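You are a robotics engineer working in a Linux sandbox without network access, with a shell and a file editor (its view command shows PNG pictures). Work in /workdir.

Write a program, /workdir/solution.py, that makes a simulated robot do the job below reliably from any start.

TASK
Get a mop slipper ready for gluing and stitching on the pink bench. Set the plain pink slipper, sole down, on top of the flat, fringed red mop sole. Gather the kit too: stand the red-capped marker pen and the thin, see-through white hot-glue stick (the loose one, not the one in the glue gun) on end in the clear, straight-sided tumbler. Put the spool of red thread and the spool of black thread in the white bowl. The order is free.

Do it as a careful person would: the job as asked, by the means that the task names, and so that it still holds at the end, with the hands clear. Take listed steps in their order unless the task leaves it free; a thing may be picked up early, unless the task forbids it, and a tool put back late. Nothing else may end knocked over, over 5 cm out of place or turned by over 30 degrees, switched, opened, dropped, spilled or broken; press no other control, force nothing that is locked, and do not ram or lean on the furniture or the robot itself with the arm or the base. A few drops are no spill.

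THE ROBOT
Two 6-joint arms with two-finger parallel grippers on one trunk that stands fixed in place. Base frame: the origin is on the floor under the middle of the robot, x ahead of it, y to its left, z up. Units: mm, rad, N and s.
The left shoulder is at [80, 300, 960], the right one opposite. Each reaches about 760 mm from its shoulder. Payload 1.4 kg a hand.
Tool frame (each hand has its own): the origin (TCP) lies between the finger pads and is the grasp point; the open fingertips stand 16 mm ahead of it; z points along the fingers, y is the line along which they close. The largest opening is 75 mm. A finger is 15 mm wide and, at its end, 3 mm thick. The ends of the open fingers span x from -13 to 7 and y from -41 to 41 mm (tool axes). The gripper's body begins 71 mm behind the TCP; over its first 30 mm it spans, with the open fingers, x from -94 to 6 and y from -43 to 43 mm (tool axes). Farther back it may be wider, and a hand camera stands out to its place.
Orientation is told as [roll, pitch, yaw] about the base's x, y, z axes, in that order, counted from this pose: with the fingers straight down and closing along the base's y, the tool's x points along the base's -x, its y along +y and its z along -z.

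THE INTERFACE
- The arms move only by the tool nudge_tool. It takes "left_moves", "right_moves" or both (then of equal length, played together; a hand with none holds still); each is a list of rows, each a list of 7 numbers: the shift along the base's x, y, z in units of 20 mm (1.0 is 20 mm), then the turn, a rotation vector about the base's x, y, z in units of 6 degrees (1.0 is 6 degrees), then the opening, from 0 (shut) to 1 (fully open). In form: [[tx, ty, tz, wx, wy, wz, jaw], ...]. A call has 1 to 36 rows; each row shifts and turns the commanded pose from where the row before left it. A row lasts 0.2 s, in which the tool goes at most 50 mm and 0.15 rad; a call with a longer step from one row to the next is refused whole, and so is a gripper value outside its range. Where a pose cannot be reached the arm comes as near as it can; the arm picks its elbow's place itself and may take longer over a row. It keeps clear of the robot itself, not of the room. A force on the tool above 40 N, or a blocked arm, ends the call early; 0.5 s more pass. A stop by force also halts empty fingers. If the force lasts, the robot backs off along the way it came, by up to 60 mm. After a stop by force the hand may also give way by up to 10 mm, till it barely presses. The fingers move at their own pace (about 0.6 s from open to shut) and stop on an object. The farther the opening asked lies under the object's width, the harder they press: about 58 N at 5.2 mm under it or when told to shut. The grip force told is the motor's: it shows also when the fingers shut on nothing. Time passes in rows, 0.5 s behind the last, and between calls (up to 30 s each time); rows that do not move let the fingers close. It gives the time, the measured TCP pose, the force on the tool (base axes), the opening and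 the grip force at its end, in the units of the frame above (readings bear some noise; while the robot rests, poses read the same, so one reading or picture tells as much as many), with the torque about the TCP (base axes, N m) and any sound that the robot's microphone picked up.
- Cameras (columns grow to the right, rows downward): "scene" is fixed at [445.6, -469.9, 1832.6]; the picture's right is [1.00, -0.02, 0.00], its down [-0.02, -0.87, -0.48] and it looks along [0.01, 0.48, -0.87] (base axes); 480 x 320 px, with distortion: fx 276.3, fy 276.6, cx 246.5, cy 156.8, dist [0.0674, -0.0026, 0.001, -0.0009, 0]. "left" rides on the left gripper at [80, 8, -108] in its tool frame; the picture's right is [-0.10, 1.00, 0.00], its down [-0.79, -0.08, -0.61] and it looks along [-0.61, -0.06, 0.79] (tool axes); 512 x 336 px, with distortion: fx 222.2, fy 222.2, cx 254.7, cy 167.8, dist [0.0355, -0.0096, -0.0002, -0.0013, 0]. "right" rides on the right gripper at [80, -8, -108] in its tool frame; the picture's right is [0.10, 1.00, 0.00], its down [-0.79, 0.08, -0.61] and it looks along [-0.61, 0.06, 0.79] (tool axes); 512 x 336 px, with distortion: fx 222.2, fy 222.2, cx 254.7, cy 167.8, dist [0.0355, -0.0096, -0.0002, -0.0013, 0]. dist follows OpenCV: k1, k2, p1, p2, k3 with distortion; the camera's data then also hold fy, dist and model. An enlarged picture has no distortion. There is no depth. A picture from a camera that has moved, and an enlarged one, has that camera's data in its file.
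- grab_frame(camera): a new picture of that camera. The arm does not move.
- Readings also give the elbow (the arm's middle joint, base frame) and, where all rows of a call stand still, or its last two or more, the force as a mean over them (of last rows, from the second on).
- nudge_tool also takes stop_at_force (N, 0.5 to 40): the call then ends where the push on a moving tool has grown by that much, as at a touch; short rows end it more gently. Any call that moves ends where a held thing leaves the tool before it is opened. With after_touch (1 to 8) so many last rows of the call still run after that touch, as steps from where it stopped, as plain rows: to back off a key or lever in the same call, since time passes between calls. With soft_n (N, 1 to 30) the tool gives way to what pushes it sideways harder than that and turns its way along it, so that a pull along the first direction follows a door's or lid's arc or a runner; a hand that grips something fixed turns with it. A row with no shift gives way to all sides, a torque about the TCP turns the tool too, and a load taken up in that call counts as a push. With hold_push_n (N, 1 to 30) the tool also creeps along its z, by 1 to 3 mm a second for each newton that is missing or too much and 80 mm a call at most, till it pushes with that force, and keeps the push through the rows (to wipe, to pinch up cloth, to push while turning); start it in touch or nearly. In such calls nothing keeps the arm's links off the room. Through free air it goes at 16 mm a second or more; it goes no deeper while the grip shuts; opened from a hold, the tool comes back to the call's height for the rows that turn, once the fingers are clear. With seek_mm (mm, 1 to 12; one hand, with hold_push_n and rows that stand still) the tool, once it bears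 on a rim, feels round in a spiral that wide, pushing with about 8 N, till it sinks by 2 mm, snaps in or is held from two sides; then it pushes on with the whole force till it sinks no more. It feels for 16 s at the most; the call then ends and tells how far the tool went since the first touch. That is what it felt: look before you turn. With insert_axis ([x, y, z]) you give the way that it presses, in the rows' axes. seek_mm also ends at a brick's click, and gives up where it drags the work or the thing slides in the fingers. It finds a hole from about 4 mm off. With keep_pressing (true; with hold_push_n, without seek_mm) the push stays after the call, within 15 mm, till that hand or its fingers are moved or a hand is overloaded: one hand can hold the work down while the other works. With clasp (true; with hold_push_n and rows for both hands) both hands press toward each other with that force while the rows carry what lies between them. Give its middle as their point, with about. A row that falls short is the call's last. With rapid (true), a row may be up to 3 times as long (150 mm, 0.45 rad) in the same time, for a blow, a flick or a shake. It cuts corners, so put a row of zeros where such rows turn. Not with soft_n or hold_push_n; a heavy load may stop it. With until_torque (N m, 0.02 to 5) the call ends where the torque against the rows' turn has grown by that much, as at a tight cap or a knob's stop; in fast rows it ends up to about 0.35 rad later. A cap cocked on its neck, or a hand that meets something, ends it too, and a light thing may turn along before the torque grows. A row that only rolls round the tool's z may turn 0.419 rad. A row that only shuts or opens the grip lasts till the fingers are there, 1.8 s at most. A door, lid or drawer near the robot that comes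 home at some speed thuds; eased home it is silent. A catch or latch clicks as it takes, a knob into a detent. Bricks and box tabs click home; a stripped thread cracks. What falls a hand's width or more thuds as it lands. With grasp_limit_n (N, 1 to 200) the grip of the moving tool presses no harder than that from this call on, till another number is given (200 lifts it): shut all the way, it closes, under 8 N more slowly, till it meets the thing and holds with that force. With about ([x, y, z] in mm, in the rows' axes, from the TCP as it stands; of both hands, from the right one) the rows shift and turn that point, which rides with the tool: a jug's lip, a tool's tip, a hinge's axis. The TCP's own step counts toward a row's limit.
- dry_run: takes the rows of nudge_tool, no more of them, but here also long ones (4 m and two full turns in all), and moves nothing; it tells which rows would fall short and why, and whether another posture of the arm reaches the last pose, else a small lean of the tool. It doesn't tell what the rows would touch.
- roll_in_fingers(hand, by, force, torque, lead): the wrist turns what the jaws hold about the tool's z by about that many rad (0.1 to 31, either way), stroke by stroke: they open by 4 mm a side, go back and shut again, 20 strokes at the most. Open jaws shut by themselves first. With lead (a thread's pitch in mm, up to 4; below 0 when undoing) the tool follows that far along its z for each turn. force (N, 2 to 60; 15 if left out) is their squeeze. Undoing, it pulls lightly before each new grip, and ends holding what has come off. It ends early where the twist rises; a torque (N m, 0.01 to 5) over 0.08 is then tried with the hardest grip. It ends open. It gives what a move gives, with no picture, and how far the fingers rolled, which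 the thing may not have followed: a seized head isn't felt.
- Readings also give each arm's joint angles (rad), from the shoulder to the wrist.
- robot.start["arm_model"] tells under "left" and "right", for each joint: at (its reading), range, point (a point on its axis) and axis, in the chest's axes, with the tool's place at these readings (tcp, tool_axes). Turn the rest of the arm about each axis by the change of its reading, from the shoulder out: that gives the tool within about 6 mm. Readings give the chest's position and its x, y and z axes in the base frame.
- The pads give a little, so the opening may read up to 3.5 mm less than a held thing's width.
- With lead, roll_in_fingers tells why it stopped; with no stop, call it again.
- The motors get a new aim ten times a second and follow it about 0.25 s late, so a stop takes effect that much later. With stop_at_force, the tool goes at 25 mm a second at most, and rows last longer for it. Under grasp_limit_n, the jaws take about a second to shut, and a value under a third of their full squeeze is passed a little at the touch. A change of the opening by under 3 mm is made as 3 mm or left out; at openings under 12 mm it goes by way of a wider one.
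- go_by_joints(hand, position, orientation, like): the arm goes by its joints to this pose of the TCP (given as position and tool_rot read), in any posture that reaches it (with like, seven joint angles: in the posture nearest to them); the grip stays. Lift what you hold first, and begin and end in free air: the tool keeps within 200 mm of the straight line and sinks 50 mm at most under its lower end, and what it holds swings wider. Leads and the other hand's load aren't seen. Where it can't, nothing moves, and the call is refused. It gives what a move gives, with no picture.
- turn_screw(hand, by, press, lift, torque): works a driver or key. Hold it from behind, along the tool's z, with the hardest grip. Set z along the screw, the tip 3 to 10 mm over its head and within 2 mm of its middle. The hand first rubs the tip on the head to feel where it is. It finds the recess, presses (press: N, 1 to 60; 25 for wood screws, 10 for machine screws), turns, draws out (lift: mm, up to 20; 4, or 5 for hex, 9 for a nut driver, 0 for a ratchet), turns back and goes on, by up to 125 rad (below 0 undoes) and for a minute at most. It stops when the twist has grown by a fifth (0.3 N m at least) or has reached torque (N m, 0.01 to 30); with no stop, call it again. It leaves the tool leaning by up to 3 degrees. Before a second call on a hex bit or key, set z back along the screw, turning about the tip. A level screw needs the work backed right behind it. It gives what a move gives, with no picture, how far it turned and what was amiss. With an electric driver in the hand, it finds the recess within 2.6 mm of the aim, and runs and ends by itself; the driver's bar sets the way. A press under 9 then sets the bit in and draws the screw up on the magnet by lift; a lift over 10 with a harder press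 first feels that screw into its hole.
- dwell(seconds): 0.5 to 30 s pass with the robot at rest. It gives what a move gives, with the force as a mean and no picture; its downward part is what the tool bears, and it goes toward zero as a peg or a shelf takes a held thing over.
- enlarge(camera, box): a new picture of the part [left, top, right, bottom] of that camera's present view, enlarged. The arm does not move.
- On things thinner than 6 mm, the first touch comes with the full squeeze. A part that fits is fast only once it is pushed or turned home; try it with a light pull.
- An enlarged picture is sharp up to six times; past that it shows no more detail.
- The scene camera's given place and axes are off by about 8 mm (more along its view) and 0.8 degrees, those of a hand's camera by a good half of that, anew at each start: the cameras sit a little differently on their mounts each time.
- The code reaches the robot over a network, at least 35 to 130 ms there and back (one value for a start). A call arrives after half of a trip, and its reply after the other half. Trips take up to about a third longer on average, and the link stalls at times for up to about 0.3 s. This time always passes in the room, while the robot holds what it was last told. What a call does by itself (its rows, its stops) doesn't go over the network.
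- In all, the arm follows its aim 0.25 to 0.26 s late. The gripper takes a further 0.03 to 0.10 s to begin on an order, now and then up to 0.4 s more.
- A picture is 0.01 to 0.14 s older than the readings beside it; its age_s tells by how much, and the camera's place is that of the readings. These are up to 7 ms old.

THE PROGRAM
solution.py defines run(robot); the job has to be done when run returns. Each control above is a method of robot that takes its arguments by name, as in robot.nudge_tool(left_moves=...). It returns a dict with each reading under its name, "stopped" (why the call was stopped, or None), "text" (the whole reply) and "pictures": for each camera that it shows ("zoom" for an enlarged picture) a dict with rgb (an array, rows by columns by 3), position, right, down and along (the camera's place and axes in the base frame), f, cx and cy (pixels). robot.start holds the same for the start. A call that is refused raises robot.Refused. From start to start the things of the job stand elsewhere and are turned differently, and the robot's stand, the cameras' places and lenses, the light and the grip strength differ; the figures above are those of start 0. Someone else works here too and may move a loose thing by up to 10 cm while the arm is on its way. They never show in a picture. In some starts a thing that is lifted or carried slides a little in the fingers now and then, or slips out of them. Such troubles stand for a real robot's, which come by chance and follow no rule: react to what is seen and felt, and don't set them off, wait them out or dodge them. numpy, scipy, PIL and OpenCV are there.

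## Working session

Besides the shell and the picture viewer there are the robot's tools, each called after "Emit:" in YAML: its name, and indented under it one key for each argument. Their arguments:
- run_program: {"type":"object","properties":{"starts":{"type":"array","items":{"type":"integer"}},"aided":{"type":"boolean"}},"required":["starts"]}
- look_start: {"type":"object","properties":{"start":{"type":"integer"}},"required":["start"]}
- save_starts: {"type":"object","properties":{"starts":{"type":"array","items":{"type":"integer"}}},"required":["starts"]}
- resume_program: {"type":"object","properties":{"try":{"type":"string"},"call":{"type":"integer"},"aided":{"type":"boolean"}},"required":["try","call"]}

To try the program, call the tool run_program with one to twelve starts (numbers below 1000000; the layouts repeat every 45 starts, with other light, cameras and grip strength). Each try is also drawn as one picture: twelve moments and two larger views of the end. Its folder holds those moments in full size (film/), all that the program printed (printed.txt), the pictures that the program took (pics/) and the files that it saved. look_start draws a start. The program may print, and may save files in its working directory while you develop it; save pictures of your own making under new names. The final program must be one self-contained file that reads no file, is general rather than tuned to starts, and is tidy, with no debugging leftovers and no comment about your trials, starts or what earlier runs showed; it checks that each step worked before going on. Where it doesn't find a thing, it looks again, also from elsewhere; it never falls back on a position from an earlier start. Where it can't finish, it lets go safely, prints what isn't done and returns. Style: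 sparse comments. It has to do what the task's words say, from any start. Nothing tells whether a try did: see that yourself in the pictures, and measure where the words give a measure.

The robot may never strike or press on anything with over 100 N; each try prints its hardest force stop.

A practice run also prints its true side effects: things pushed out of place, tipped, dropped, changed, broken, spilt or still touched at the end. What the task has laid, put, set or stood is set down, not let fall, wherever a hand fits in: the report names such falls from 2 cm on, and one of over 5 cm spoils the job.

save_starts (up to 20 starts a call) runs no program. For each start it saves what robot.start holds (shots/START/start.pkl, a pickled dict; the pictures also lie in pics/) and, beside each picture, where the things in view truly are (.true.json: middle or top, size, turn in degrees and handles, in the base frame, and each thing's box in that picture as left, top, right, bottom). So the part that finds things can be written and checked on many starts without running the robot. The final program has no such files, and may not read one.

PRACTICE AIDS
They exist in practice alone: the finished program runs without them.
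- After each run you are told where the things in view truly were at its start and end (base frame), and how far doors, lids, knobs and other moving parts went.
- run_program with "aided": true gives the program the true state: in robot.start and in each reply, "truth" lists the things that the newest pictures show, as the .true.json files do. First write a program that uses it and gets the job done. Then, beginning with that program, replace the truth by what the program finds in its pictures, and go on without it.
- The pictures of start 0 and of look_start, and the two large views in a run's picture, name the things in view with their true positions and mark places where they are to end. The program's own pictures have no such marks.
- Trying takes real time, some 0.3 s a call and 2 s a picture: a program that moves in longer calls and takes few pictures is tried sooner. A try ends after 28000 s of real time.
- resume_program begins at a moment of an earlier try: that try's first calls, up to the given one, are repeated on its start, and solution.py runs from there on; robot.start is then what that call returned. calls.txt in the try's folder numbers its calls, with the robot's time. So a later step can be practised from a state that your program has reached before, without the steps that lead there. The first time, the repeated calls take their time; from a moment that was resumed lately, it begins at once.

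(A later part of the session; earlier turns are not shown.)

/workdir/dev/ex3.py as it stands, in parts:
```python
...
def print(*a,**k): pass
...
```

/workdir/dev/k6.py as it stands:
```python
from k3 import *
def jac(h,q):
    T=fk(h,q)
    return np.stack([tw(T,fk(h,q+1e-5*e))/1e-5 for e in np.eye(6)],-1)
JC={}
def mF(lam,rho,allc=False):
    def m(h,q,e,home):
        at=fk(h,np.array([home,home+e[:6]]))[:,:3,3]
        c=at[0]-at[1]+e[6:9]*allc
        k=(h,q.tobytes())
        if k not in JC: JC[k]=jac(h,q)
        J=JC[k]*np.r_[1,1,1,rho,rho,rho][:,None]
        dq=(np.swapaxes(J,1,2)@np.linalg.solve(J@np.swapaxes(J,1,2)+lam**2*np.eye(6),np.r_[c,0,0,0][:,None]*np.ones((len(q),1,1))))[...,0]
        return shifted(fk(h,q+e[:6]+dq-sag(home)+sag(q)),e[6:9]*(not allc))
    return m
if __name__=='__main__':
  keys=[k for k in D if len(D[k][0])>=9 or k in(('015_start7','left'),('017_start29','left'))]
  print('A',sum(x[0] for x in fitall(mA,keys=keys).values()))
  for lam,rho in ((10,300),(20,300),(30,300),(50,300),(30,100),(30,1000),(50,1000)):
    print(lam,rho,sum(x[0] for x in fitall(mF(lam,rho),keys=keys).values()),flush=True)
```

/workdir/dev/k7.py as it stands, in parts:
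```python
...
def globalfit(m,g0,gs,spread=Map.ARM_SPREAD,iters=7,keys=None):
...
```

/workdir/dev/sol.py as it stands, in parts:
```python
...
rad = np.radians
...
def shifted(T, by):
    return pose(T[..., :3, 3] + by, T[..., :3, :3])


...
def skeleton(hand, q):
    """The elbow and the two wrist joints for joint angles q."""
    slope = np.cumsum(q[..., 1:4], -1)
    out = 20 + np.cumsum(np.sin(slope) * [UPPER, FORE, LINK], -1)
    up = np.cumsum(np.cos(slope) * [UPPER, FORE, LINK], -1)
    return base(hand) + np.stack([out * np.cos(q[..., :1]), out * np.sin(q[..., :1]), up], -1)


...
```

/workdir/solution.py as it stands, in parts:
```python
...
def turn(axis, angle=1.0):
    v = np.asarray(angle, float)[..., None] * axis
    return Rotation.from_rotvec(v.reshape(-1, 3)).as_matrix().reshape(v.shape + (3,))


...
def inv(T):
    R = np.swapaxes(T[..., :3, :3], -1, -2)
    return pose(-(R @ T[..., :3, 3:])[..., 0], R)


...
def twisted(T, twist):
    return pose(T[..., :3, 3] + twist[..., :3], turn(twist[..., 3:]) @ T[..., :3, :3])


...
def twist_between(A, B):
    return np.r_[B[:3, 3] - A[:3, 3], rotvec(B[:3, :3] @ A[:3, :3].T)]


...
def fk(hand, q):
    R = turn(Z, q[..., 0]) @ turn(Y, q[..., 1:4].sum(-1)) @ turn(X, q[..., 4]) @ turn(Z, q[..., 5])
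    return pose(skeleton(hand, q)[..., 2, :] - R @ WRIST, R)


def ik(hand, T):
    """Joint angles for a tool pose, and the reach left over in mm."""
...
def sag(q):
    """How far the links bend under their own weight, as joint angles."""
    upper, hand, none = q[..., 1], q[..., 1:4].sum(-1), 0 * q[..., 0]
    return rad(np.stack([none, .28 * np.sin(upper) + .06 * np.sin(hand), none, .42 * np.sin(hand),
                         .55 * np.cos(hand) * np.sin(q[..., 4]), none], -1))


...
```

Emit:
run_program:
  starts: [17,34,32,18,20,29]
  aided: true

```text
start 17: the program ran to its end; ended at 200 s after 149 calls; force stops 0; side effects: none; picture: runs/018_start17/film.png
truly, at the start (base frame, mm): thread spool middle [658.0, -107.0, 821.0], turned 2.0 degrees; white bowl middle [532.0, -90.0, 831.0], turned -164.0 degrees; thread spool middle [576.0, -226.0, 821.0], turned 123.0 degrees; glue stick middle [558.0, -314.0, 803.0], turned 81.0 degrees; tumbler middle [726.0, -295.0, 855.0], turned 114.0 degrees; marker pen middle [632.0, -350.0, 809.0], turned -73.0 degrees; right-foot plain slipper middle [576.0, 118.0, 834.0], turned 0.0 degrees; mop sole middle [663.0, 282.0, 808.0], turned 6.0 degrees; mending drawer middle [670.0, -333.0, 673.0], slid to 0.0 (shut 0.0, open 340.0); craft drawer middle [670.0, 200.0, 673.0], slid to 0.0 (shut 0.0, open 340.0)
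truly, at the end (base frame, mm): thread spool middle [658.0, -107.0, 821.0], turned 2.0 degrees; white bowl middle [532.0, -90.0, 831.0], turned -164.0 degrees; thread spool middle [576.0, -226.0, 821.0], turned 123.0 degrees; glue stick middle [558.0, -314.0, 803.0], turned 81.0 degrees; tumbler middle [726.0, -295.0, 855.0], turned 114.0 degrees; marker pen middle [632.0, -350.0, 809.0], turned -73.0 degrees; right-foot plain slipper middle [576.0, 118.0, 834.0], turned 0.0 degrees; mop sole middle [663.0, 282.0, 808.0], turned 6.0 degrees
truly, parts that move: mending drawer slides from 0 (shut) to 340 (open) mm: 0 at the start, 0 to 0 on the way, 0 at the end; craft drawer slides from 0 (shut) to 340 (open) mm: 0 at the start, 0 to 0 on the way, 0 at the end; glue gun trigger slides from 0 (shut) to 14 (open) mm: -0 at the start, -0 to -0 on the way, -0 at the end; glue gun switch slides from 0 (shut) to 12 (open) mm: 0 at the start, 0 to 0 on the way, 0 at the end; loaded glue stick slides from 0 (shut) to 80 (open) mm: 0 at the start, 0 to 0 on the way, 0 at the end

start 34: the program ran to its end; ended at 201 s after 149 calls; force stops 0; side effects: none; picture: runs/018_start34/film.png
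truly, at the start (base frame, mm): thread spool middle [773.0, -152.0, 821.0], turned -33.0 degrees; white bowl middle [536.0, 4.0, 831.0], turned -175.0 degrees; thread spool middle [656.0, -65.0, 821.0], turned -111.0 degrees; glue stick middle [540.0, -203.0, 803.0], turned 95.0 degrees; tumbler middle [626.0, -387.0, 855.0], turned -70.0 degrees; marker pen middle [498.0, -336.0, 809.0], turned -54.0 degrees; right-foot plain slipper middle [640.0, 166.0, 834.0], turned -5.0 degrees; mop sole middle [549.0, 429.0, 808.0], turned -108.0 degrees; mending drawer middle [670.0, -283.0, 673.0], slid to 0.0 (shut 0.0, open 340.0); craft drawer middle [670.0, 250.0, 673.0], slid to 0.0 (shut 0.0, open 340.0)
truly, at the end (base frame, mm): thread spool middle [773.0, -152.0, 821.0], turned -33.0 degrees; white bowl middle [536.0, 4.0, 831.0], turned -175.0 degrees; thread spool middle [656.0, -65.0, 821.0], turned -111.0 degrees; glue stick middle [540.0, -203.0, 803.0], turned 95.0 degrees; tumbler middle [626.0, -387.0, 855.0], turned -70.0 degrees; marker pen middle [498.0, -336.0, 809.0], turned -54.0 degrees; right-foot plain slipper middle [640.0, 166.0, 834.0], turned -5.0 degrees; mop sole middle [549.0, 429.0, 808.0], turned -108.0 degrees
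truly, parts that move: mending drawer slides from 0 (shut) to 340 (open) mm: 0 at the start, 0 to 0 on the way, 0 at the end; craft drawer slides from 0 (shut) to 340 (open) mm: 0 at the start, 0 to 0 on the way, 0 at the end; glue gun trigger slides from 0 (shut) to 14 (open) mm: -0 at the start, -0 to -0 on the way, -0 at the end; glue gun switch slides from 0 (shut) to 12 (open) mm: 0 at the start, 0 to 0 on the way, 0 at the end; loaded glue stick slides from 0 (shut) to 80 (open) mm: 0 at the start, 0 to 0 on the way, 0 at the end

start 32: the program ran to its end; ended at 200 s after 149 calls; force stops 0; side effects: none; picture: runs/018_start32/film.png
truly, at the start (base frame, mm): thread spool middle [769.0, -244.0, 821.0], turned -14.0 degrees; white bowl middle [540.0, -70.0, 831.0], turned 0.0 degrees; thread spool middle [668.0, -265.0, 821.0], turned 88.0 degrees; glue stick middle [478.0, -275.0, 803.0], turned 121.0 degrees; tumbler middle [587.0, -407.0, 855.0], turned 33.0 degrees; marker pen middle [574.0, -256.0, 809.0], turned 49.0 degrees; right-foot plain slipper middle [569.0, 72.0, 834.0], turned 1.0 degrees; mop sole middle [710.0, 257.0, 808.0], turned 178.0 degrees; mending drawer middle [670.0, -333.0, 673.0], slid to 0.0 (shut 0.0, open 340.0); craft drawer middle [670.0, 200.0, 673.0], slid to 0.0 (shut 0.0, open 340.0)
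truly, at the end (base frame, mm): thread spool middle [769.0, -244.0, 821.0], turned -14.0 degrees; white bowl middle [540.0, -70.0, 831.0], turned 0.0 degrees; thread spool middle [668.0, -265.0, 821.0], turned 88.0 degrees; glue stick middle [478.0, -275.0, 803.0], turned 121.0 degrees; tumbler middle [587.0, -407.0, 855.0], turned 33.0 degrees; marker pen middle [574.0, -256.0, 809.0], turned 49.0 degrees; right-foot plain slipper middle [569.0, 72.0, 834.0], turned 1.0 degrees; mop sole middle [710.0, 257.0, 808.0], turned 178.0 degrees
truly, parts that move: mending drawer slides from 0 (shut) to 340 (open) mm: 0 at the start, 0 to 0 on the way, 0 at the end; craft drawer slides from 0 (shut) to 340 (open) mm: 0 at the start, 0 to 0 on the way, 0 at the end; glue gun trigger slides from 0 (shut) to 14 (open) mm: -0 at the start, -0 to -0 on the way, -0 at the end; loaded glue stick slides from 0 (shut) to 80 (open) mm: 0 at the start, 0 to 0 on the way, 0 at the end; glue gun switch slides from 0 (shut) to 12 (open) mm: 0 at the start, 0 to 0 on the way, 0 at the end

start 18: the program ran to its end; ended at 207 s after 150 calls; force stops 0; side effects: none; picture: runs/018_start18/film.png
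truly, at the start (base frame, mm): thread spool middle [780.0, 11.0, 821.0], turned 148.0 degrees; white bowl middle [590.0, 30.0, 831.0], turned 0.0 degrees; thread spool middle [636.0, -86.0, 821.0], turned 143.0 degrees; glue stick middle [535.0, -114.0, 803.0], turned -46.0 degrees; tumbler middle [777.0, -182.0, 855.0], turned -163.0 degrees; marker pen middle [527.0, -275.0, 809.0], turned 68.0 degrees; right-foot plain slipper middle [650.0, 211.0, 834.0], turned 0.0 degrees; mop sole middle [701.0, 420.0, 808.0], turned 20.0 degrees; craft drawer middle [720.0, 300.0, 673.0], slid to 0.0 (shut 0.0, open 340.0); mending drawer middle [720.0, -233.0, 673.0], slid to 0.0 (shut 0.0, open 340.0)
truly, at the end (base frame, mm): thread spool middle [780.0, 11.0, 821.0], turned 148.0 degrees; white bowl middle [590.0, 30.0, 831.0], turned 0.0 degrees; thread spool middle [636.0, -86.0, 821.0], turned 143.0 degrees; glue stick middle [535.0, -114.0, 803.0], turned -46.0 degrees; tumbler middle [777.0, -182.0, 855.0], turned -163.0 degrees; marker pen middle [527.0, -275.0, 809.0], turned 68.0 degrees; right-foot plain slipper middle [650.0, 211.0, 834.0], turned 0.0 degrees; mop sole middle [701.0, 420.0, 808.0], turned 20.0 degrees
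truly, parts that move: craft drawer slides from 0 (shut) to 340 (open) mm: 0 at the start, 0 to 0 on the way, 0 at the end; mending drawer slides from 0 (shut) to 340 (open) mm: 0 at the start, 0 to 0 on the way, 0 at the end; glue gun trigger slides from 0 (shut) to 14 (open) mm: -0 at the start, -0 to -0 on the way, -0 at the end; loaded glue stick slides from 0 (shut) to 80 (open) mm: 0 at the start, 0 to 0 on the way, 0 at the end; glue gun switch slides from 0 (shut) to 12 (open) mm: 0 at the start, 0 to 0 on the way, 0 at the end
something is in the way

start 20: the program ran to its end; ended at 205 s after 150 calls; force stops 0; side effects: none; picture: runs/018_start20/film.png
truly, at the start (base frame, mm): thread spool middle [659.0, -106.0, 821.0], turned -153.0 degrees; white bowl middle [533.0, -42.0, 831.0], turned -87.0 degrees; thread spool middle [679.0, -275.0, 821.0], turned 37.0 degrees; glue stick middle [486.0, -177.0, 803.0], turned 167.0 degrees; tumbler middle [555.0, -260.0, 855.0], turned 114.0 degrees; marker pen middle [612.0, -386.0, 809.0], turned 164.0 degrees; right-foot plain slipper middle [636.0, 164.0, 834.0], turned 3.0 degrees; mop sole middle [644.0, 382.0, 808.0], turned 177.0 degrees; mending drawer middle [670.0, -333.0, 673.0], slid to 0.0 (shut 0.0, open 340.0); craft drawer middle [670.0, 200.0, 673.0], slid to 0.0 (shut 0.0, open 340.0)
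truly, at the end (base frame, mm): thread spool middle [659.0, -106.0, 821.0], turned -153.0 degrees; white bowl middle [533.0, -42.0, 831.0], turned -87.0 degrees; thread spool middle [679.0, -275.0, 821.0], turned 37.0 degrees; glue stick middle [486.0, -177.0, 803.0], turned 167.0 degrees; tumbler middle [555.0, -260.0, 855.0], turned 114.0 degrees; marker pen middle [612.0, -386.0, 809.0], turned 164.0 degrees; right-foot plain slipper middle [636.0, 164.0, 834.0], turned 3.0 degrees; mop sole middle [644.0, 382.0, 808.0], turned 177.0 degrees
truly, parts that move: mending drawer slides from 0 (shut) to 340 (open) mm: 0 at the start, 0 to 0 on the way, 0 at the end; craft drawer slides from 0 (shut) to 340 (open) mm: 0 at the start, 0 to 0 on the way, 0 at the end; glue gun trigger slides from 0 (shut) to 14 (open) mm: -0 at the start, -0 to -0 on the way, -0 at the end; glue gun switch slides from 0 (shut) to 12 (open) mm: 0 at the start, 0 to 0 on the way, 0 at the end; loaded glue stick slides from 0 (shut) to 80 (open) mm: 0 at the start, 0 to 0 on the way, 0 at the end

start 29: the program ran to its end; ended at 212 s after 149 calls; force stops 0; side effects: none; picture: runs/018_start29/film.png
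truly, at the start (base frame, mm): thread spool middle [720.0, -106.0, 821.0], turned -162.0 degrees; white bowl middle [563.0, -73.0, 831.0], turned 0.0 degrees; thread spool middle [630.0, -208.0, 821.0], turned 71.0 degrees; glue stick middle [540.0, -210.0, 803.0], turned 90.0 degrees; tumbler middle [705.0, -429.0, 855.0], turned -90.0 degrees; marker pen middle [601.0, -330.0, 809.0], turned 110.0 degrees; right-foot plain slipper middle [617.0, 98.0, 834.0], turned -169.0 degrees; mop sole middle [624.0, 365.0, 808.0], turned 92.0 degrees; mending drawer middle [720.0, -333.0, 673.0], slid to 0.0 (shut 0.0, open 340.0); craft drawer middle [720.0, 200.0, 673.0], slid to 0.0 (shut 0.0, open 340.0)
truly, at the end (base frame, mm): thread spool middle [720.0, -106.0, 821.0], turned -162.0 degrees; white bowl middle [563.0, -73.0, 831.0], turned 0.0 degrees; thread spool middle [630.0, -208.0, 821.0], turned 71.0 degrees; glue stick middle [540.0, -210.0, 803.0], turned 90.0 degrees; tumbler middle [705.0, -429.0, 855.0], turned -90.0 degrees; marker pen middle [601.0, -330.0, 809.0], turned 110.0 degrees; right-foot plain slipper middle [617.0, 98.0, 834.0], turned -169.0 degrees; mop sole middle [624.0, 365.0, 808.0], turned 92.0 degrees
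truly, parts that move: mending drawer slides from 0 (shut) to 340 (open) mm: 0 at the start, 0 to 0 on the way, 0 at the end; craft drawer slides from 0 (shut) to 340 (open) mm: 0 at the start, 0 to 0 on the way, 0 at the end; glue gun trigger slides from 0 (shut) to 14 (open) mm: -0 at the start, -0 to -0 on the way, -0 at the end
```

```bash
cd /workdir/dev; cp ../solution_dev_backup.py ../solution.py; rm ../solution_dev_backup.py; export OMP_NUM_THREADS=1; (python3 k1.py 018_start1 018_start20 > k1a.txt 2>&1 &) ; python3 k1.py 018_start3 018_start29; sleep 5; cat k1a.txt; cat > k8.py <<'E'
from k7 import *
K=[k for k in D if k[0].startswith('018')]
if __name__=='__main__':
    c,g,s,E,RS=globalfit(lambda h,q,e,home,g:mA(h,q,e,home),[0],[1],keys=K);print('A',c,sum(len(D[k][0]) for k in K))
    for k in K: print(k,len(RS[k]),'%.2f'%np.sqrt((RS[k]**2).sum(1).mean()),np.degrees(E[k][:6]).round(1),E[k][6:12].round(1))
    c,g,s,E,RS=globalfit(mN,np.zeros(18),np.r_[np.ones(12),np.full(6,5)],keys=K);print(c);print(g.reshape(3,6));print(s.reshape(3,6))
    for k in K: print(k,len(RS[k]),'%.2f'%np.sqrt((RS[k]**2).sum(1).mean()),np.degrees(E[k][:6]).round(1),E[k][6:12].round(1))
    for lam,rho in ((30,1000),(20,3000),(40,3000),(60,1000)):
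        f=mF(lam,rho);print(lam,rho,globalfit(lambda h,q,e,home,g:f(h,q,e,home),[0],[1],keys=K)[0])
E
python3 k8.py
```

```text
018_start32 74 34s
018_start34 74 31s
018_start29 74 33s
018_start17 74 35s
018_start18 73 34s
018_start20 74 33s
A 3510.320526692278 420
('018_start17', 'left') 36 4.25 [ 1.3  0.2  0.6 -5.5  1.9  2.8] [ 1.4  0.5  0.2 -0.  -3.1 -3.9]
('018_start17', 'right') 16 4.11 [-0.1  0.1 -0.9  6.3  1.3  0.3] [-1.9 -0.8 -0.2  2.  -4.  -1.3]
('018_start18', 'left') 36 4.17 [ 0.   0.3 -1.1  4.5 -2.6  2.8] [-1.4  1.2 -1.1 -8.4 -1.5  2.1]
('018_start18', 'right') 36 1.45 [ 0.1  0.2 -0.2  1.3 -0.1  1.5] [-0.1  0.6  1.4  1.4 -2.8 -1.5]
('018_start20', 'left') 37 2.97 [-0.2  0.1 -0.6  3.3 -2.9 -1.6] [-0.7 -0.3 -0.  -1.1 -7.4  1.8]
('018_start20', 'right') 37 2.83 [ 0.1  0.3  0.3 -4.   0.4 -0.3] [-0.1 -0.6 -0.6 -3.9  1.4  1.9]
('018_start29', 'left') 37 3.67 [ 0.   0.6 -1.2  5.5 -1.7 -2.4] [-1.9  1.3 -1.  -4.7  0.8 -3. ]
('018_start29', 'right') 37 1.34 [-0.3  0.2  0.1 -0.6 -1.2 -6. ] [ 0.  -0.3  0.7 -1.2  2.7 -3. ]
('018_start32', 'left') 37 3.81 [ 0.5  0.1  0.5 -5.5  0.8  3.7] [ 1.4  0.4 -1.   9.8  2.7 -4.3]
('018_start32', 'right') 37 1.43 [ 0.6  0.1  0.1 -1.1  2.9  2.1] [-0.1  0.3  0.9  3.5  1.5 -2.4]
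('018_start34', 'left') 37 1.40 [-0.3 -0.2 -0.3  2.2 -0.8  2.7] [ 0.   0.  -0.5  0.3  0.8 -6.6]
('018_start34', 'right') 37 5.42 [-0.5  0.5 -1.5  6.6  2.6 -1.9] [-2.1 -3.5 -0.   2.  -5.2 -2.1]
2559.3864050673646
[[-0.82 -0.44 -0.21 -0.1  -0.01  0.02]
 [-0.26 -0.32 -0.25 -0.09 -0.1  -0.03]
 [ 0.42  0.18  1.14 -0.33  0.61  0.69]]
[[0.04 0.04 0.04 0.05 0.06 0.07]
 [0.07 0.07 0.08 0.1  0.13 0.13]
 [0.48 0.5  0.51 0.52 0.68 0.68]]
('018_start17', 'left') 36 3.88 [ 1.3  0.3  0.3 -5.3  1.8  2.7] [ 1.1  1.  -0.2  0.1 -3.5 -3.5]
('018_start17', 'right') 16 2.84 [-0.2  0.  -0.   5.5  1.3  0.1] [-0.6 -0.2  0.8  2.4 -3.2 -3.5]
('018_start18', 'left') 36 2.86 [ 0.3 -0.2  0.1  3.8 -2.5  3.3] [-0.6 -0.2  0.3 -7.8 -1.4  1.5]
('018_start18', 'right') 36 1.49 [ 0.1  0.1 -0.2  1.4 -0.1  1.5] [ 0.2  0.8  1.4  1.4 -2.8 -1.6]
('018_start20', 'left') 37 2.41 [-0.1 -0.2  0.1  2.9 -2.9 -1.3] [-0.3 -1.3  0.6 -1.1 -7.   1.4]
('018_start20', 'right') 37 2.84 [ 0.1  0.4 -0.  -3.6  0.4 -0.4] [-0.6 -0.8 -1.  -4.   1.6  2.2]
('018_start29', 'left') 37 2.62 [ 0.3  0.3  0.1  4.4 -1.6 -1.8] [-1.4 -0.4  0.3 -4.4  1.5 -3.3]
('018_start29', 'right') 37 1.34 [-0.3  0.2 -0.  -0.5 -1.2 -6. ] [-0.1 -0.3  0.5 -1.2  2.7 -2.9]
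('018_start32', 'left') 37 3.57 [ 0.6  0.2  0.2 -5.1  0.9  3.7] [ 1.   0.8 -1.3  9.9  2.5 -4.2]
('018_start32', 'right') 37 1.43 [ 0.5  0.1 -0.1 -0.9  2.9  2.1] [-0.5  0.3  0.5  3.5  1.8 -2.4]
('018_start34', 'left') 37 1.15 [-0.2 -0.3  0.1  1.9 -0.8  2.8] [ 0.3 -0.4 -0.2  0.5  0.8 -6.6]
('018_start34', 'right') 37 4.07 [-0.9 -0.1 -0.1  5.6  2.6 -2.5] [-0.5 -1.6  1.2  2.3 -5.5 -4.2]
30 1000 2679.0869124492856
20 3000 2680.1168046713024
40 3000 2652.8907980332588
60 1000 2764.524566006462
```

```bash
cd /workdir/dev; tail -2 ../solution.py | cut -c1-100; cat > k9.py <<'E'
from k8 import *
def jointerr(key):
    v,mount,home=D[key];h=key[1]
    e=E[key]
    print(key,np.degrees(e[:6]).round(1),e[6:12].round(1))
    for x in sorted(v,key=lambda x:x['q'][2]):
        q=x['q'];nom=fk(h,q);T=x['true']@inv(twisted(mount,e[9:15]))
        C=np.linalg.inv(x['H']+np.diag(1/np.r_[200,200,200,2,2,2]**2))
        if np.degrees(np.sqrt(np.diag(C)[3:])).max()>.6: continue
        wr=fk(h,q+e[:6]*[0,0,0,1,1,1]+sag(q)-sag(home))
        t=twist_between(wr,T); F=turn(Z,-q[0])
        qt=ik(h,T)
        print('  ',np.degrees(q).round(0).astype(int),'pos',(F@t[:3]).round(0),'rot',np.degrees(F@t[3:]).round(1),'dq',np.degrees(qt[0]-q).round(1),'%.0f'%qt[1])
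c,g,s,E,RS=globalfit(lambda h,q,e,home,g:mA(h,q,e,home),[0],[1],keys=K)
for k in sys.argv[1:]: jointerr((k[:-1],'left' if k[-1]=='l' else 'right'))
E
python3 k9.py 018_start34r 018_start32l | sed -e 's/  */ /g; s/\[ /[/g; s/\.\([] ]\)/\1/g'
```

```text
        open('notes.txt', 'w').write('\n'.join(_NOTES) + '\n'); _pk.dump(_LOG, open('log.pkl', 'wb')
        _pk.dump([v[:2] + (None,) + v[3:8] + (None, v[9]) for v in _VIEWS], open('views.pkl', 'wb'))
('018_start34', 'right') [-0.5 0.5 -1.5 6.6 2.6 -1.9] [-2.1 -3.5 -0 2 -5.2 -2.1]
 [-2 55 4 72 -33 -71] pos [11 1 -3] rot [-0.6 -1 -1.4] dq [0.6 2.9 -3.6 6.3 4.7 -0.8] -2
 [23 59 7 81 -23 -105] pos [10 -12 -10] rot [-0.6 -0.3 -1.7] dq [-0.9 5.2 -7.4 8.7 3.7 -1.4] -2
 [29 39 8 94 0 11] pos [16 -11 -7] rot [-0.4 -0.5 -1.7] dq [-1.2 5.6 -7.8 8.7 3.2 -1.7] -3
 [5 49 9 93 19 -62] pos [9 -11 -10] rot [-0.7 -0.6 -1.5] dq [-1 4 -4.5 7.1 3.4 -1.7] 0
 [18 50 11 89 -3 -14] pos [14 -11 -9] rot [-0.5 -0.4 -1.6] dq [-1.1 7.1 -10.9 10.4 3.3 -1.7] -3
 [30 42 14 86 -9 18] pos [18 -12 -7] rot [-0.3 -0.6 -1.4] dq [-1.2 8.6 -13.9 11.6 3.1 -1.9] -2
 [2 40 16 95 -31 -38] pos [19 -4 -6] rot [-0.1 -0.6 -1.1] dq [-0.4 9.7 -16.2 12.5 3.2 -1.2] -2
 [17 51 18 89 -4 58] pos [14 -12 -9] rot [-0.2 -0.6 -1.5] dq [-1.3 5.6 -8.3 9 2.9 -1.8] 2
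 [29 39 19 75 4 95] pos [16 -11 -5] rot [-0.1 -0.9 -1.1] dq [-1.1 6 -8.8 8.9 2.7 -2 ] 2
 [32 50 19 84 17 -28] pos [14 -11 -9] rot [-0.4 -1 -1.5] dq [-1.1 6.8 -10.2 9.4 3 -1.7] 2
 [35 51 23 68 17 75] pos [15 -13 -7] rot [-0.3 -0.2 -1.1] dq [-1.2 10.5 -18.1 14.3 2.7 -2.2] 1
 [27 41 24 83 5 -40] pos [19 -6 -7] rot [-0.4 -1.2 -1.2] dq [-0.5 6.3 -8.9 8.4 3.3 -1.4] 5
 [-2 29 26 93 -22 -29] pos [24 4 -4] rot [0.3 -1 -0.6] dq [0.4 7.8 -11.7 9.5 3 -0.9] 4
 [22 32 26 95 -16 -14] pos [24 -3 -7] rot [-0.3 -1.2 -0.9] dq [-0.3 6.4 -8.7 7.9 3.2 -1.5] 6
 [-13 32 29 74 -6 -67] pos [21 6 -1] rot [0.3 -1.1 -0.7] dq [0.8 7.6 -12 10.3 3.5 -0.5] 6
 [-14 42 30 91 -13 -46] pos [19 4 -8] rot [0.3 -0.9 -0.7] dq [0.5 5.8 -8.3 8.3 2.7 -0.7] 10
 [30 35 32 96 12 -1] pos [24 -5 -6] rot [-0.4 -1.1 -0.7] dq [-0.6 7.5 -11.2 9.3 3 -1.9] 8
 [12 39 38 76 -19 48] pos [22 -2 -6] rot [0.1 -1.1 -0.5] dq [-0.2 6 -8.7 8.3 2.8 -1.7] 16
 [30 22 38 87 -7 17] pos [29 -2 -4] rot [-0.4 -1.4 0.2] dq [-0.1 7 -9.4 7.9 2.9 -2.4] 16
 [14 37 40 73 8 -11] pos [24 0 -5] rot [-0.2 -1.4 -0.6] dq [0.1 6.2 -8.9 8.3 3 -1.3] 19
 [35 35 41 94 27 104] pos [23 -6 -2] rot [-0.3 -1.4 -0.1] dq [-0.7 5.8 -8.8 8 2.7 -2.7] 21
 [22 20 46 92 1 34] pos [30 -0 -3] rot [-0.1 -1.2 -0.1] dq [-0 6.8 -8.9 7.8 2.8 -2 ] 27
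 [19 23 46 73 -16 97] pos [26 1 -3] rot [0.1 -1.9 0.2] dq [0.1 5 -5.6 5.7 2.7 -2 ] 32
 [3 25 55 48 -23 -62] pos [24 10 0] rot [0.5 -1.8 -0.5] dq [1.3 4.6 -5.6 5.6 3.7 -0.3] 46
 [2 25 56 79 -30 55] pos [25 9 -3] rot [0.1 -1.2 0.1] dq [1.1 5.2 -6.8 6.6 3.1 -0.8] 46
 [2 30 68 27 -18 -55] pos [23 11 3] rot [0.1 -1.7 -0.5] dq [1.4 4.4 -6.1 6.7 4.2 -0.6] 74
 [32 -2 69 68 10 29] pos [28 -3 -0] rot [-0.3 -1.7 -0 ] dq [-0.5 4.2 -3.2 4 2.5 -2.5] 82
 [1 13 69 60 8 -34] pos [28 7 -2] rot [0.5 -1.8 0.2] dq [0.8 4.8 -5.2 5.6 2.5 -1.1] 78
 [-3 13 82 59 -27 35] pos [25 9 -3] rot [0.4 -1.2 0.1] dq [1.2 4.5 -4.7 5.2 2.9 -0.7] 113
 [22 -2 82 74 6 -6] pos [29 0 -3] rot [-0.1 -1.4 -0.1] dq [0.1 4.8 -4 4.5 2.8 -1.8] 116
 [7 0 82 91 -5 70] pos [26 3 -4] rot [0.2 -1.3 0.1] dq [0.5 4.2 -3.6 4.6 2.5 -1.6] 117
 [-11 -4 100 38 -22 -34] pos [27 12 -1] rot [0.6 -1.1 -0 ] dq [1.9 4.8 -3.8 4.1 3.5 -0 ] 172
 [15 -4 100 24 7 -22] pos [27 2 2] rot [0.3 -1.5 0.1] dq [0.2 5 -4.5 5 2.4 -1.7] 170
 [28 0 101 24 -11 20] pos [29 -2 -0] rot [-0.3 -1.4 0.2] dq [-0.3 5.3 -4.9 5.1 2.5 -2.5] 171
('018_start32', 'left') [0.5 0.1 0.5 -5.5 0.8 3.7] [1.4 0.4 -1 9.8 2.7 -4.3]
 [-31 55 10 95 -28 18] pos [-7 -1 -2] rot [0.2 0.9 0.8] dq [-0.2 -2.1 4.8 -6.5 0.4 2.8] 4
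 [-20 43 10 87 6 25] pos [-7 -1 -5] rot [-0.1 0.8 0.6] dq [-0.2 -4.5 9.1 -8.9 0.2 3.1] 7
 [-12 46 11 92 35 27] pos [-8 1 -4] rot [0.1 1 0.8] dq [-0 -5.1 10.3 -9.8 -0 3 ] 9
 [-32 39 11 91 15 17] pos [-11 -4 -4] rot [0.3 0.7 0.9] dq [-0.9 -6 11.4 -10 -0.7 2.6] 10
 [-13 51 13 84 11 16] pos [-9 1 -4] rot [0.1 1 0.8] dq [-0.1 -4.1 8.3 -8.5 0.1 3.1] 9
 [-7 48 15 63 16 57] pos [-10 -1 -8] rot [-0.4 0.9 0.7] dq [-0.2 -5.5 11.6 -10.4 0.1 2.9] 14
 [-32 51 16 93 23 105] pos [-10 -2 -5] rot [0.4 0.6 0.8] dq [-0.5 -5.4 11.1 -10.7 -0.3 2.6] 14
 [-28 54 17 78 19 70] pos [-10 -1 -7] rot [-0.2 1.2 0.8] dq [-0.2 -4.2 9 -9.1 0.2 2.8] 13
 [-18 49 19 95 18 -66] pos [-9 -0 -4] rot [0.1 0.8 0.6] dq [-0.1 -4.1 8.4 -8.9 0.3 3.1] 14
 [4 37 25 95 27 72] pos [-15 2 -2] rot [-0 1 0.7] dq [0.1 -5.1 8.8 -8.2 0.3 3.1] 22
 [9 37 28 89 11 27] pos [-16 2 0] rot [-0.1 0.7 0.5] dq [0.2 -4.7 7.6 -7.5 0.6 3.4] 25
 [-27 29 29 98 -20 -19] pos [-20 -10 4] rot [0.2 0.2 0.3] dq [-1.5 -5.4 7.3 -6.4 -0.1 2.1] 26
 [-7 40 31 84 22 99] pos [-19 -2 -2] rot [0.1 0.5 0.7] dq [-0.4 -6.1 10.5 -9.4 -0 2.8] 34
 [-15 41 37 71 -26 26] pos [-17 -4 2] rot [0 0.9 0.4] dq [-0.6 -4 5.9 -5.9 0.4 2.8] 35
 [12 19 38 94 6 53] pos [-22 2 2] rot [-0.1 0.8 0.2] dq [0.3 -4.5 5 -5 0.9 3.8] 35
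 [-4 24 38 91 21 9] pos [-23 -1 3] rot [-0.1 0.5 0.2] dq [-0.2 -5.8 7.3 -6.5 0.5 3.4] 40
 [-23 25 45 93 -6 -58] pos [-21 -8 4] rot [0.3 0.1 0.3] dq [-1.4 -5.1 6.2 -6.2 -0 2.3] 50
 [-33 29 45 94 -14 -13] pos [-19 -11 5] rot [0.2 0.3 0.2] dq [-1.7 -4.5 5.5 -5.6 0.2 2 ] 49
 [-20 25 45 86 19 -83] pos [-21 -6 4] rot [0.1 0.3 0.3] dq [-1 -5.2 6.3 -6.5 -0.1 2.5] 52
 [-31 30 55 43 2 55] pos [-22 -9 1] rot [-0.1 0.3 0.7] dq [-1.4 -5.1 7.1 -6.9 -0.9 2.5] 73
 [4 16 55 84 35 48] pos [-23 1 4] rot [-0.1 0.6 0.2] dq [0.2 -4.7 4.9 -4.9 0.6 3.6] 69
 [-1 22 56 73 14 76] pos [-23 -0 1] rot [-0.4 0.6 0.4] dq [-0 -5.1 6.6 -6.2 0.8 3.2] 74
 [-15 19 68 96 25 -40] pos [-18 -3 5] rot [-0.3 1.1 0.2] dq [-0.4 -3.4 3.5 -4.8 0.8 3 ] 97
 [-7 -4 68 82 17 7] pos [-22 -2 5] rot [-0.1 0.4 0.2] dq [-0.4 -3.8 1.9 -3.2 0.4 3.2] 94
 [-31 15 68 41 19 59] pos [-21 -12 -3] rot [-0.2 -0 0.7] dq [-2 -4.9 6.9 -7.7 -1.5 2.2] 108
 [0 26 78 76 0 0] pos [-21 -3 4] rot [0 0.2 0.2] dq [-0.4 -4.4 5.4 -6.2 0.7 3.2] 131
 [-4 11 82 42 23 2] pos [-22 -2 3] rot [-0.3 0.7 0.2] dq [-0.2 -4.5 4.3 -4.5 0.5 3.2] 140
 [-30 7 82 57 3 49] pos [-19 -10 2] rot [-0.2 0.5 0.3] dq [-1.6 -3.9 3.5 -4.6 -0.3 2.1] 139
 [-7 9 83 45 30 109] pos [-23 -2 0] rot [-0.2 0.5 0.3] dq [-0.5 -4.8 5.1 -5.4 0.2 2.9] 146
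 [-24 5 100 24 22 90] pos [-20 -9 -0] rot [-0.2 0.3 0.5] dq [-1.7 -4.3 4.4 -5.5 -1 2.2] 200
 [-13 -3 100 18 12 22] pos [-17 -6 -1] rot [-0.7 0.4 -0 ] dq [-0.8 -3.8 3.5 -4.7 0.2 2.8] 197
 [11 -4 101 38 12 54] pos [-18 -2 -4] rot [-0.5 1.2 -0 ] dq [-0.2 -3.3 2.9 -3.8 0.9 3.2] 197
```

```bash
cd /workdir/dev; cat > k10.py <<'E'
from k8 import *
def m0(h,q,e,home,g): return shifted(fk(h,q+e[:6]-sag(home)+sag(q)),e[6:9])
def m1(h,q,e,home,g):
    q2=q+e[:6]-sag(home)+sag(q); T=fk(h,q2); sk=skeleton(h,q2)
    sl=np.cumsum(q2[:,1:4],1); F=turn(Z,q2[:,0])
    d=sum(e[15+i]*(F@np.c_[np.sin(sl[:,i]),0*sl[:,i],np.cos(sl[:,i])][...,None])[...,0] for i in range(3))+e[18]*F[:,:,0]+e[19]*F[:,:,1]
    return shifted(T,e[6:9]+d)
def m2(h,q,e,home,g): return shifted(fk(h,q+e[:6]+e[15:21]*(q-home)-sag(home)+sag(q)),e[6:9])
S=np.r_[rad([5,5,5,5,4,4]),20,20,20,5,5,5,rad([.4]*3)]
if __name__=='__main__':
  for name,m,s in (('free',m0,S),('joints only',m0,S*np.r_[[1]*6,[.04]*3,[1]*6]),('links',m1,np.r_[S,[10]*5]),('gains',m2,np.r_[S,[.05]*6])):
    c,g,sd,E,RS=globalfit(m,[0],[1],s,keys=K);print(name,c)
    for k in K:
        e=E[k];home=D[k][2];at=m(k[1],home[None],e,home,g)[0,:3,3]-fk(k[1],home)[:3,3]
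        print(' ',k[0][9:],k[1][0],'%.2f'%np.sqrt((RS[k]**2).sum(1).mean()),np.degrees(e[:6]).round(1),e[6:9].round(0),e[9:12].round(0),np.degrees(e[12:15]).round(1),e[15:].round(2),'home',at.round(0))
E
python3 k10.py | sed -e 's/  */ /g; s/\[ /[/g; s/\.\([] ]\)/\1/g'
```

```text
free 2919.93117751276
 17 l 4.04 [1.4 -0.1 2.7 -7.3 1.9 3 ] [-17 -4 14] [-0 -4 -3] [-0.2 0.3 0.1] [] home [-1 1 1]
 17 r 3.14 [-0.1 1.7 -4.5 8.2 1.3 0.2] [13 1 -12] [2 -3 0] [-0.3 0.5 0 ] [] home [0 -3 1]
 18 l 3.85 [0.2 1.2 -3.4 5.9 -2.5 3.2] [10 -9 -13] [-9 -2 1] [-0.6 0 0 ] [] home [2 2 -3]
 18 r 1.41 [0.1 0.4 -0.5 1.5 -0.1 1.7] [4 -1 2] [2 -3 -1] [-0.5 0.4 0.1] [] home [-0 1 2]
 20 l 2.89 [-0.2 0.4 -1.6 4 -2.9 -1.7] [9 -7 -7] [-1 -7 2] [0.5 -0.2 0.1] [] home [1 -0 -0]
 20 r 2.75 [0.2 0.5 1 -4.8 0.4 -0.4] [-16 -1 9] [-4 2 2] [-0.3 -0.1 -0 ] [] home [-2 -1 -1]
 29 l 3.18 [0.3 2.2 -4.1 6.8 -1.6 -2 ] [9 -3 -9] [-5 1 -4] [-0.2 -0.3 -0 ] [] home [0 2 -2]
 29 r 1.33 [-0.3 0.3 0.1 -0.7 -1.2 -6.2] [-3 3 4] [-1 3 -2] [-0.2 -0.5 -0.1] [] home [-1 -1 2]
 32 l 3.62 [0.5 -0.1 1.7 -6.4 0.8 3.9] [-17 -4 6] [10 3 -7] [-0.5 0 0 ] [] home [2 -0 -3]
 32 r 1.41 [0.6 0.1 0.2 -1.2 2.9 2.3] [-5 3 4] [3 1 -2] [-0.1 -0.4 0 ] [] home [-1 0 2]
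 34 l 1.34 [-0.3 -0.1 -0.9 2.7 -0.8 2.7] [8 -3 -8] [0 1 -8] [-0.3 -0.3 0 ] [] home [2 -0 -2]
 34 r 4.85 [-0.6 1.9 -4.3 7.9 2.6 -2.7] [12 7 -10] [1 -3 -0] [-0.2 -0.5 0 ] [] home [-1 -7 1]
joints only 3641.1483596248963
 17 l 4.57 [0.7 -1.9 2.7 -5.5 1.7 2.5] [-3 -1 0] [1 -6 -8] [-0.2 0.5 0.1] [] home [8 0 -2]
 17 r 3.51 [-0.3 3.1 -4.1 6.4 1.3 0.1] [1 0 0] [-0 -3 3] [-0.2 0.5 0 ] [] home [-7 -5 3]
 18 l 4.03 [-0.2 2.2 -3.1 4.4 -2.6 2.9] [2 -2 0] [-9 -3 7] [-0.6 0.1 0.1] [] home [-2 6 2]
 18 r 1.48 [-0.1 0.6 -0.9 1.7 -0.2 1.5] [2 -0 1] [1 -4 -1] [-0.4 0.4 0.1] [] home [-1 1 2]
 20 l 3.15 [-0.4 1.3 -1.7 3 -3 -1.9] [3 -2 1] [-1 -8 5] [0.6 -0.1 0.1] [] home [-2 3 2]
 20 r 3.28 [0.4 -1 1.6 -3.9 0.5 -0.3] [-5 0 -0] [-3 1 -2] [-0.3 -0.1 -0 ] [] home [4 1 -3]
 29 l 3.35 [0.4 3.3 -4.1 5.6 -1.6 -2 ] [2 -1 0] [-5 1 -1] [-0.1 -0.3 -0 ] [] home [-3 4 0]
 29 r 1.42 [-0.1 0.1 -0.1 -0.3 -1.1 -6 ] [-1 1 1] [-1 3 -3] [-0.2 -0.5 -0.1] [] home [2 -1 1]
 32 l 4.16 [-0.2 -1.9 2.8 -5.8 0.5 3.3] [-5 -1 -1] [11 2 -8] [-0.5 0.1 0 ] [] home [7 -1 -4]
 32 r 1.54 [0.9 -0.3 0.2 -0.9 3 2.5] [-2 1 0] [4 2 -3] [-0 -0.4 -0 ] [] home [1 -0 1]
 34 l 1.64 [-0.3 0.6 -0.8 1.8 -0.8 2.7] [3 -1 -0] [0 1 -5] [-0.3 -0.3 0 ] [] home [-1 2 1]
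 34 r 5.17 [-0.4 3 -4.2 6.6 2.7 -2.5] [4 2 0] [-1 -2 3] [-0.2 -0.4 0 ] [] home [-5 -11 4]
links 2306.9221903456405
 17 l 3.37 [1.6 -0.5 1.1 -5.1 1.9 3.2] [-15 2 -8] [-0 -3 -4] [-0.1 0.2 0.1] [16.14 0.44 1.65 -6.07 -9.47] home [3 -0 1]
 17 r 2.83 [0.1 2.8 -3.6 6.3 1.4 0.4] [12 0 3] [2 -2 -0] [-0.3 0.5 0 ] [-7.87 4.26 -0.53 -5.2 -1.57] home [-3 -4 -2]
 18 l 3.08 [0.5 2.5 -2.9 4.1 -2.4 3.4] [18 -8 1] [-8 -1 3] [-0.5 0 0 ] [-5.18 1.27 -2.38 -13.6 -4.93] home [-2 -1 -1]
 18 r 1.39 [0 0.4 -0.4 1.4 -0.2 1.6] [4 -2 3] [1 -3 -1] [-0.5 0.4 0.1] [-1.02 0.31 -0.66 0.72 0.81] home [-0 1 2]
 20 l 2.51 [0.1 1.4 -1.3 2.7 -2.9 -1.4] [14 -6 2] [-1 -6 2] [0.6 -0.2 0.1] [-3.65 0.26 -2.59 -7.39 -5.08] home [-1 -3 0]
 20 r 2.37 [0.2 -0 1.3 -4.6 0.4 -0.4] [-12 -3 7] [-4 2 1] [-0.3 -0.1 -0 ] [3.02 -7.77 1.46 4.98 3.04] home [-1 -1 3]
 29 l 2.89 [0.5 3.2 -3.7 5.4 -1.6 -1.9] [17 -2 0] [-4 2 -2] [-0.1 -0.3 -0.1] [-3.79 -2.08 -2.95 -7.6 -5.25] home [-1 -1 0]
 29 r 1.31 [-0.3 0 0.2 -0.6 -1.2 -6.2] [-4 3 3] [-1 3 -2] [-0.1 -0.5 -0.1] [-0.03 -0.69 -0.06 2.52 -1.22] home [-1 -1 2]
 32 l 2.53 [0.6 -0.2 0.1 -4.8 0.7 4 ] [-11 0 -12] [10 3 -7] [-0.4 -0.1 0 ] [17.78 -1.65 4.08 -12.06 -5.98] home [4 -2 -2]
 32 r 1.40 [0.6 0.3 0.1 -1.3 2.9 2.2] [-4 3 4] [4 1 -2] [-0.1 -0.4 0 ] [0.57 0.58 -0.06 -2.43 0.29] home [-1 0 1]
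 34 l 1.14 [-0.3 0.5 -0.9 2 -0.8 2.7] [11 -4 -4] [1 2 -7] [-0.3 -0.3 0 ] [-1.97 0.6 -3.22 -4.91 -0.17] home [2 -1 -1]
 34 r 4.34 [-0.8 3.5 -3.6 5.7 2.6 -2.8] [18 6 7] [2 -3 -1] [-0.2 -0.5 0 ] [-9.8 0.19 -3.7 -7.68 3.64] home [-3 -5 1]
gains 2463.360641372482
 17 l 3.65 [1.3 -1.3 2.5 -5.2 1.9 3 ] [-11 -5 4] [-0 -3 -4] [-0.1 0.4 0.1] [0.01 0.05 0.03 0.01 -0 -0 ] home [-0 -0 -1]
 17 r 3.06 [0 2.1 -4.1 7.3 1.4 0.3] [10 -0 -8] [2 -3 0] [-0.2 0.5 0 ] [0 -0.01 -0.01 0 -0 -0 ] home [-0 -4 1]
 18 l 3.46 [-0.1 1.9 -3.6 5 -2.5 3.2] [5 -8 -6] [-8 -2 2] [-0.7 0 0 ] [-0.02 -0.01 -0.01 -0.01 0 -0 ] home [1 1 -0]
 18 r 1.36 [0.1 0.8 -1 1.6 -0.1 1.6] [2 -2 2] [2 -3 -1] [-0.5 0.4 0.1] [-0 -0 0 -0 0 -0] home [-0 0 2]
 20 l 2.66 [-0.4 1.3 -1.9 3.3 -2.9 -1.7] [5 -6 -2] [-1 -7 2] [0.5 -0.3 0.1] [-0.02 -0.01 -0.01 -0.01 -0 0 ] home [-0 -1 1]
 20 r 2.46 [0.1 -0.9 2.1 -4.6 0.4 -0.5] [-10 0 5] [-4 2 2] [-0.2 -0.1 -0 ] [0.01 0.02 -0 -0 0.01 -0 ] home [-1 -0 -0]
 29 l 2.95 [0.1 2.2 -3.5 5.6 -1.6 -1.9] [7 -3 -5] [-5 1 -3] [-0.2 -0.3 -0 ] [-0.02 -0.01 -0.01 -0.01 0 -0 ] home [-0 1 -0]
 29 r 1.21 [-0.4 0.2 0.2 -0.8 -1.2 -6.2] [-2 3 4] [-1 3 -3] [-0.1 -0.5 -0.1] [0 -0 -0 0 0.01 -0 ] home [-0 -1 1]
 32 l 2.84 [0.3 -1 2 -5.4 0.7 3.8] [-12 -4 0] [10 3 -7] [-0.4 0.1 0 ] [-0.01 0.04 0.02 0.01 0 -0 ] home [1 -2 -5]
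 32 r 1.38 [0.6 0.4 -0.2 -0.9 2.9 2.2] [-5 3 3] [3 1 -2] [-0.1 -0.4 0 ] [-0 0 0 0 0 -0] home [-0 0 1]
 34 l 1.21 [-0.4 0.3 -1.2 2.5 -0.8 2.7] [6 -3 -6] [1 1 -8] [-0.3 -0.3 0 ] [-0.01 -0 -0 -0 0 -0 ] home [2 -1 -2]
 34 r 4.37 [-0.3 3 -3.5 5.4 2.7 -2.6] [6 5 -1] [2 -3 -3] [-0.2 -0.4 0 ] [-0.03 -0.02 -0.02 0 0 -0.01] home [-1 -6 -0]
```

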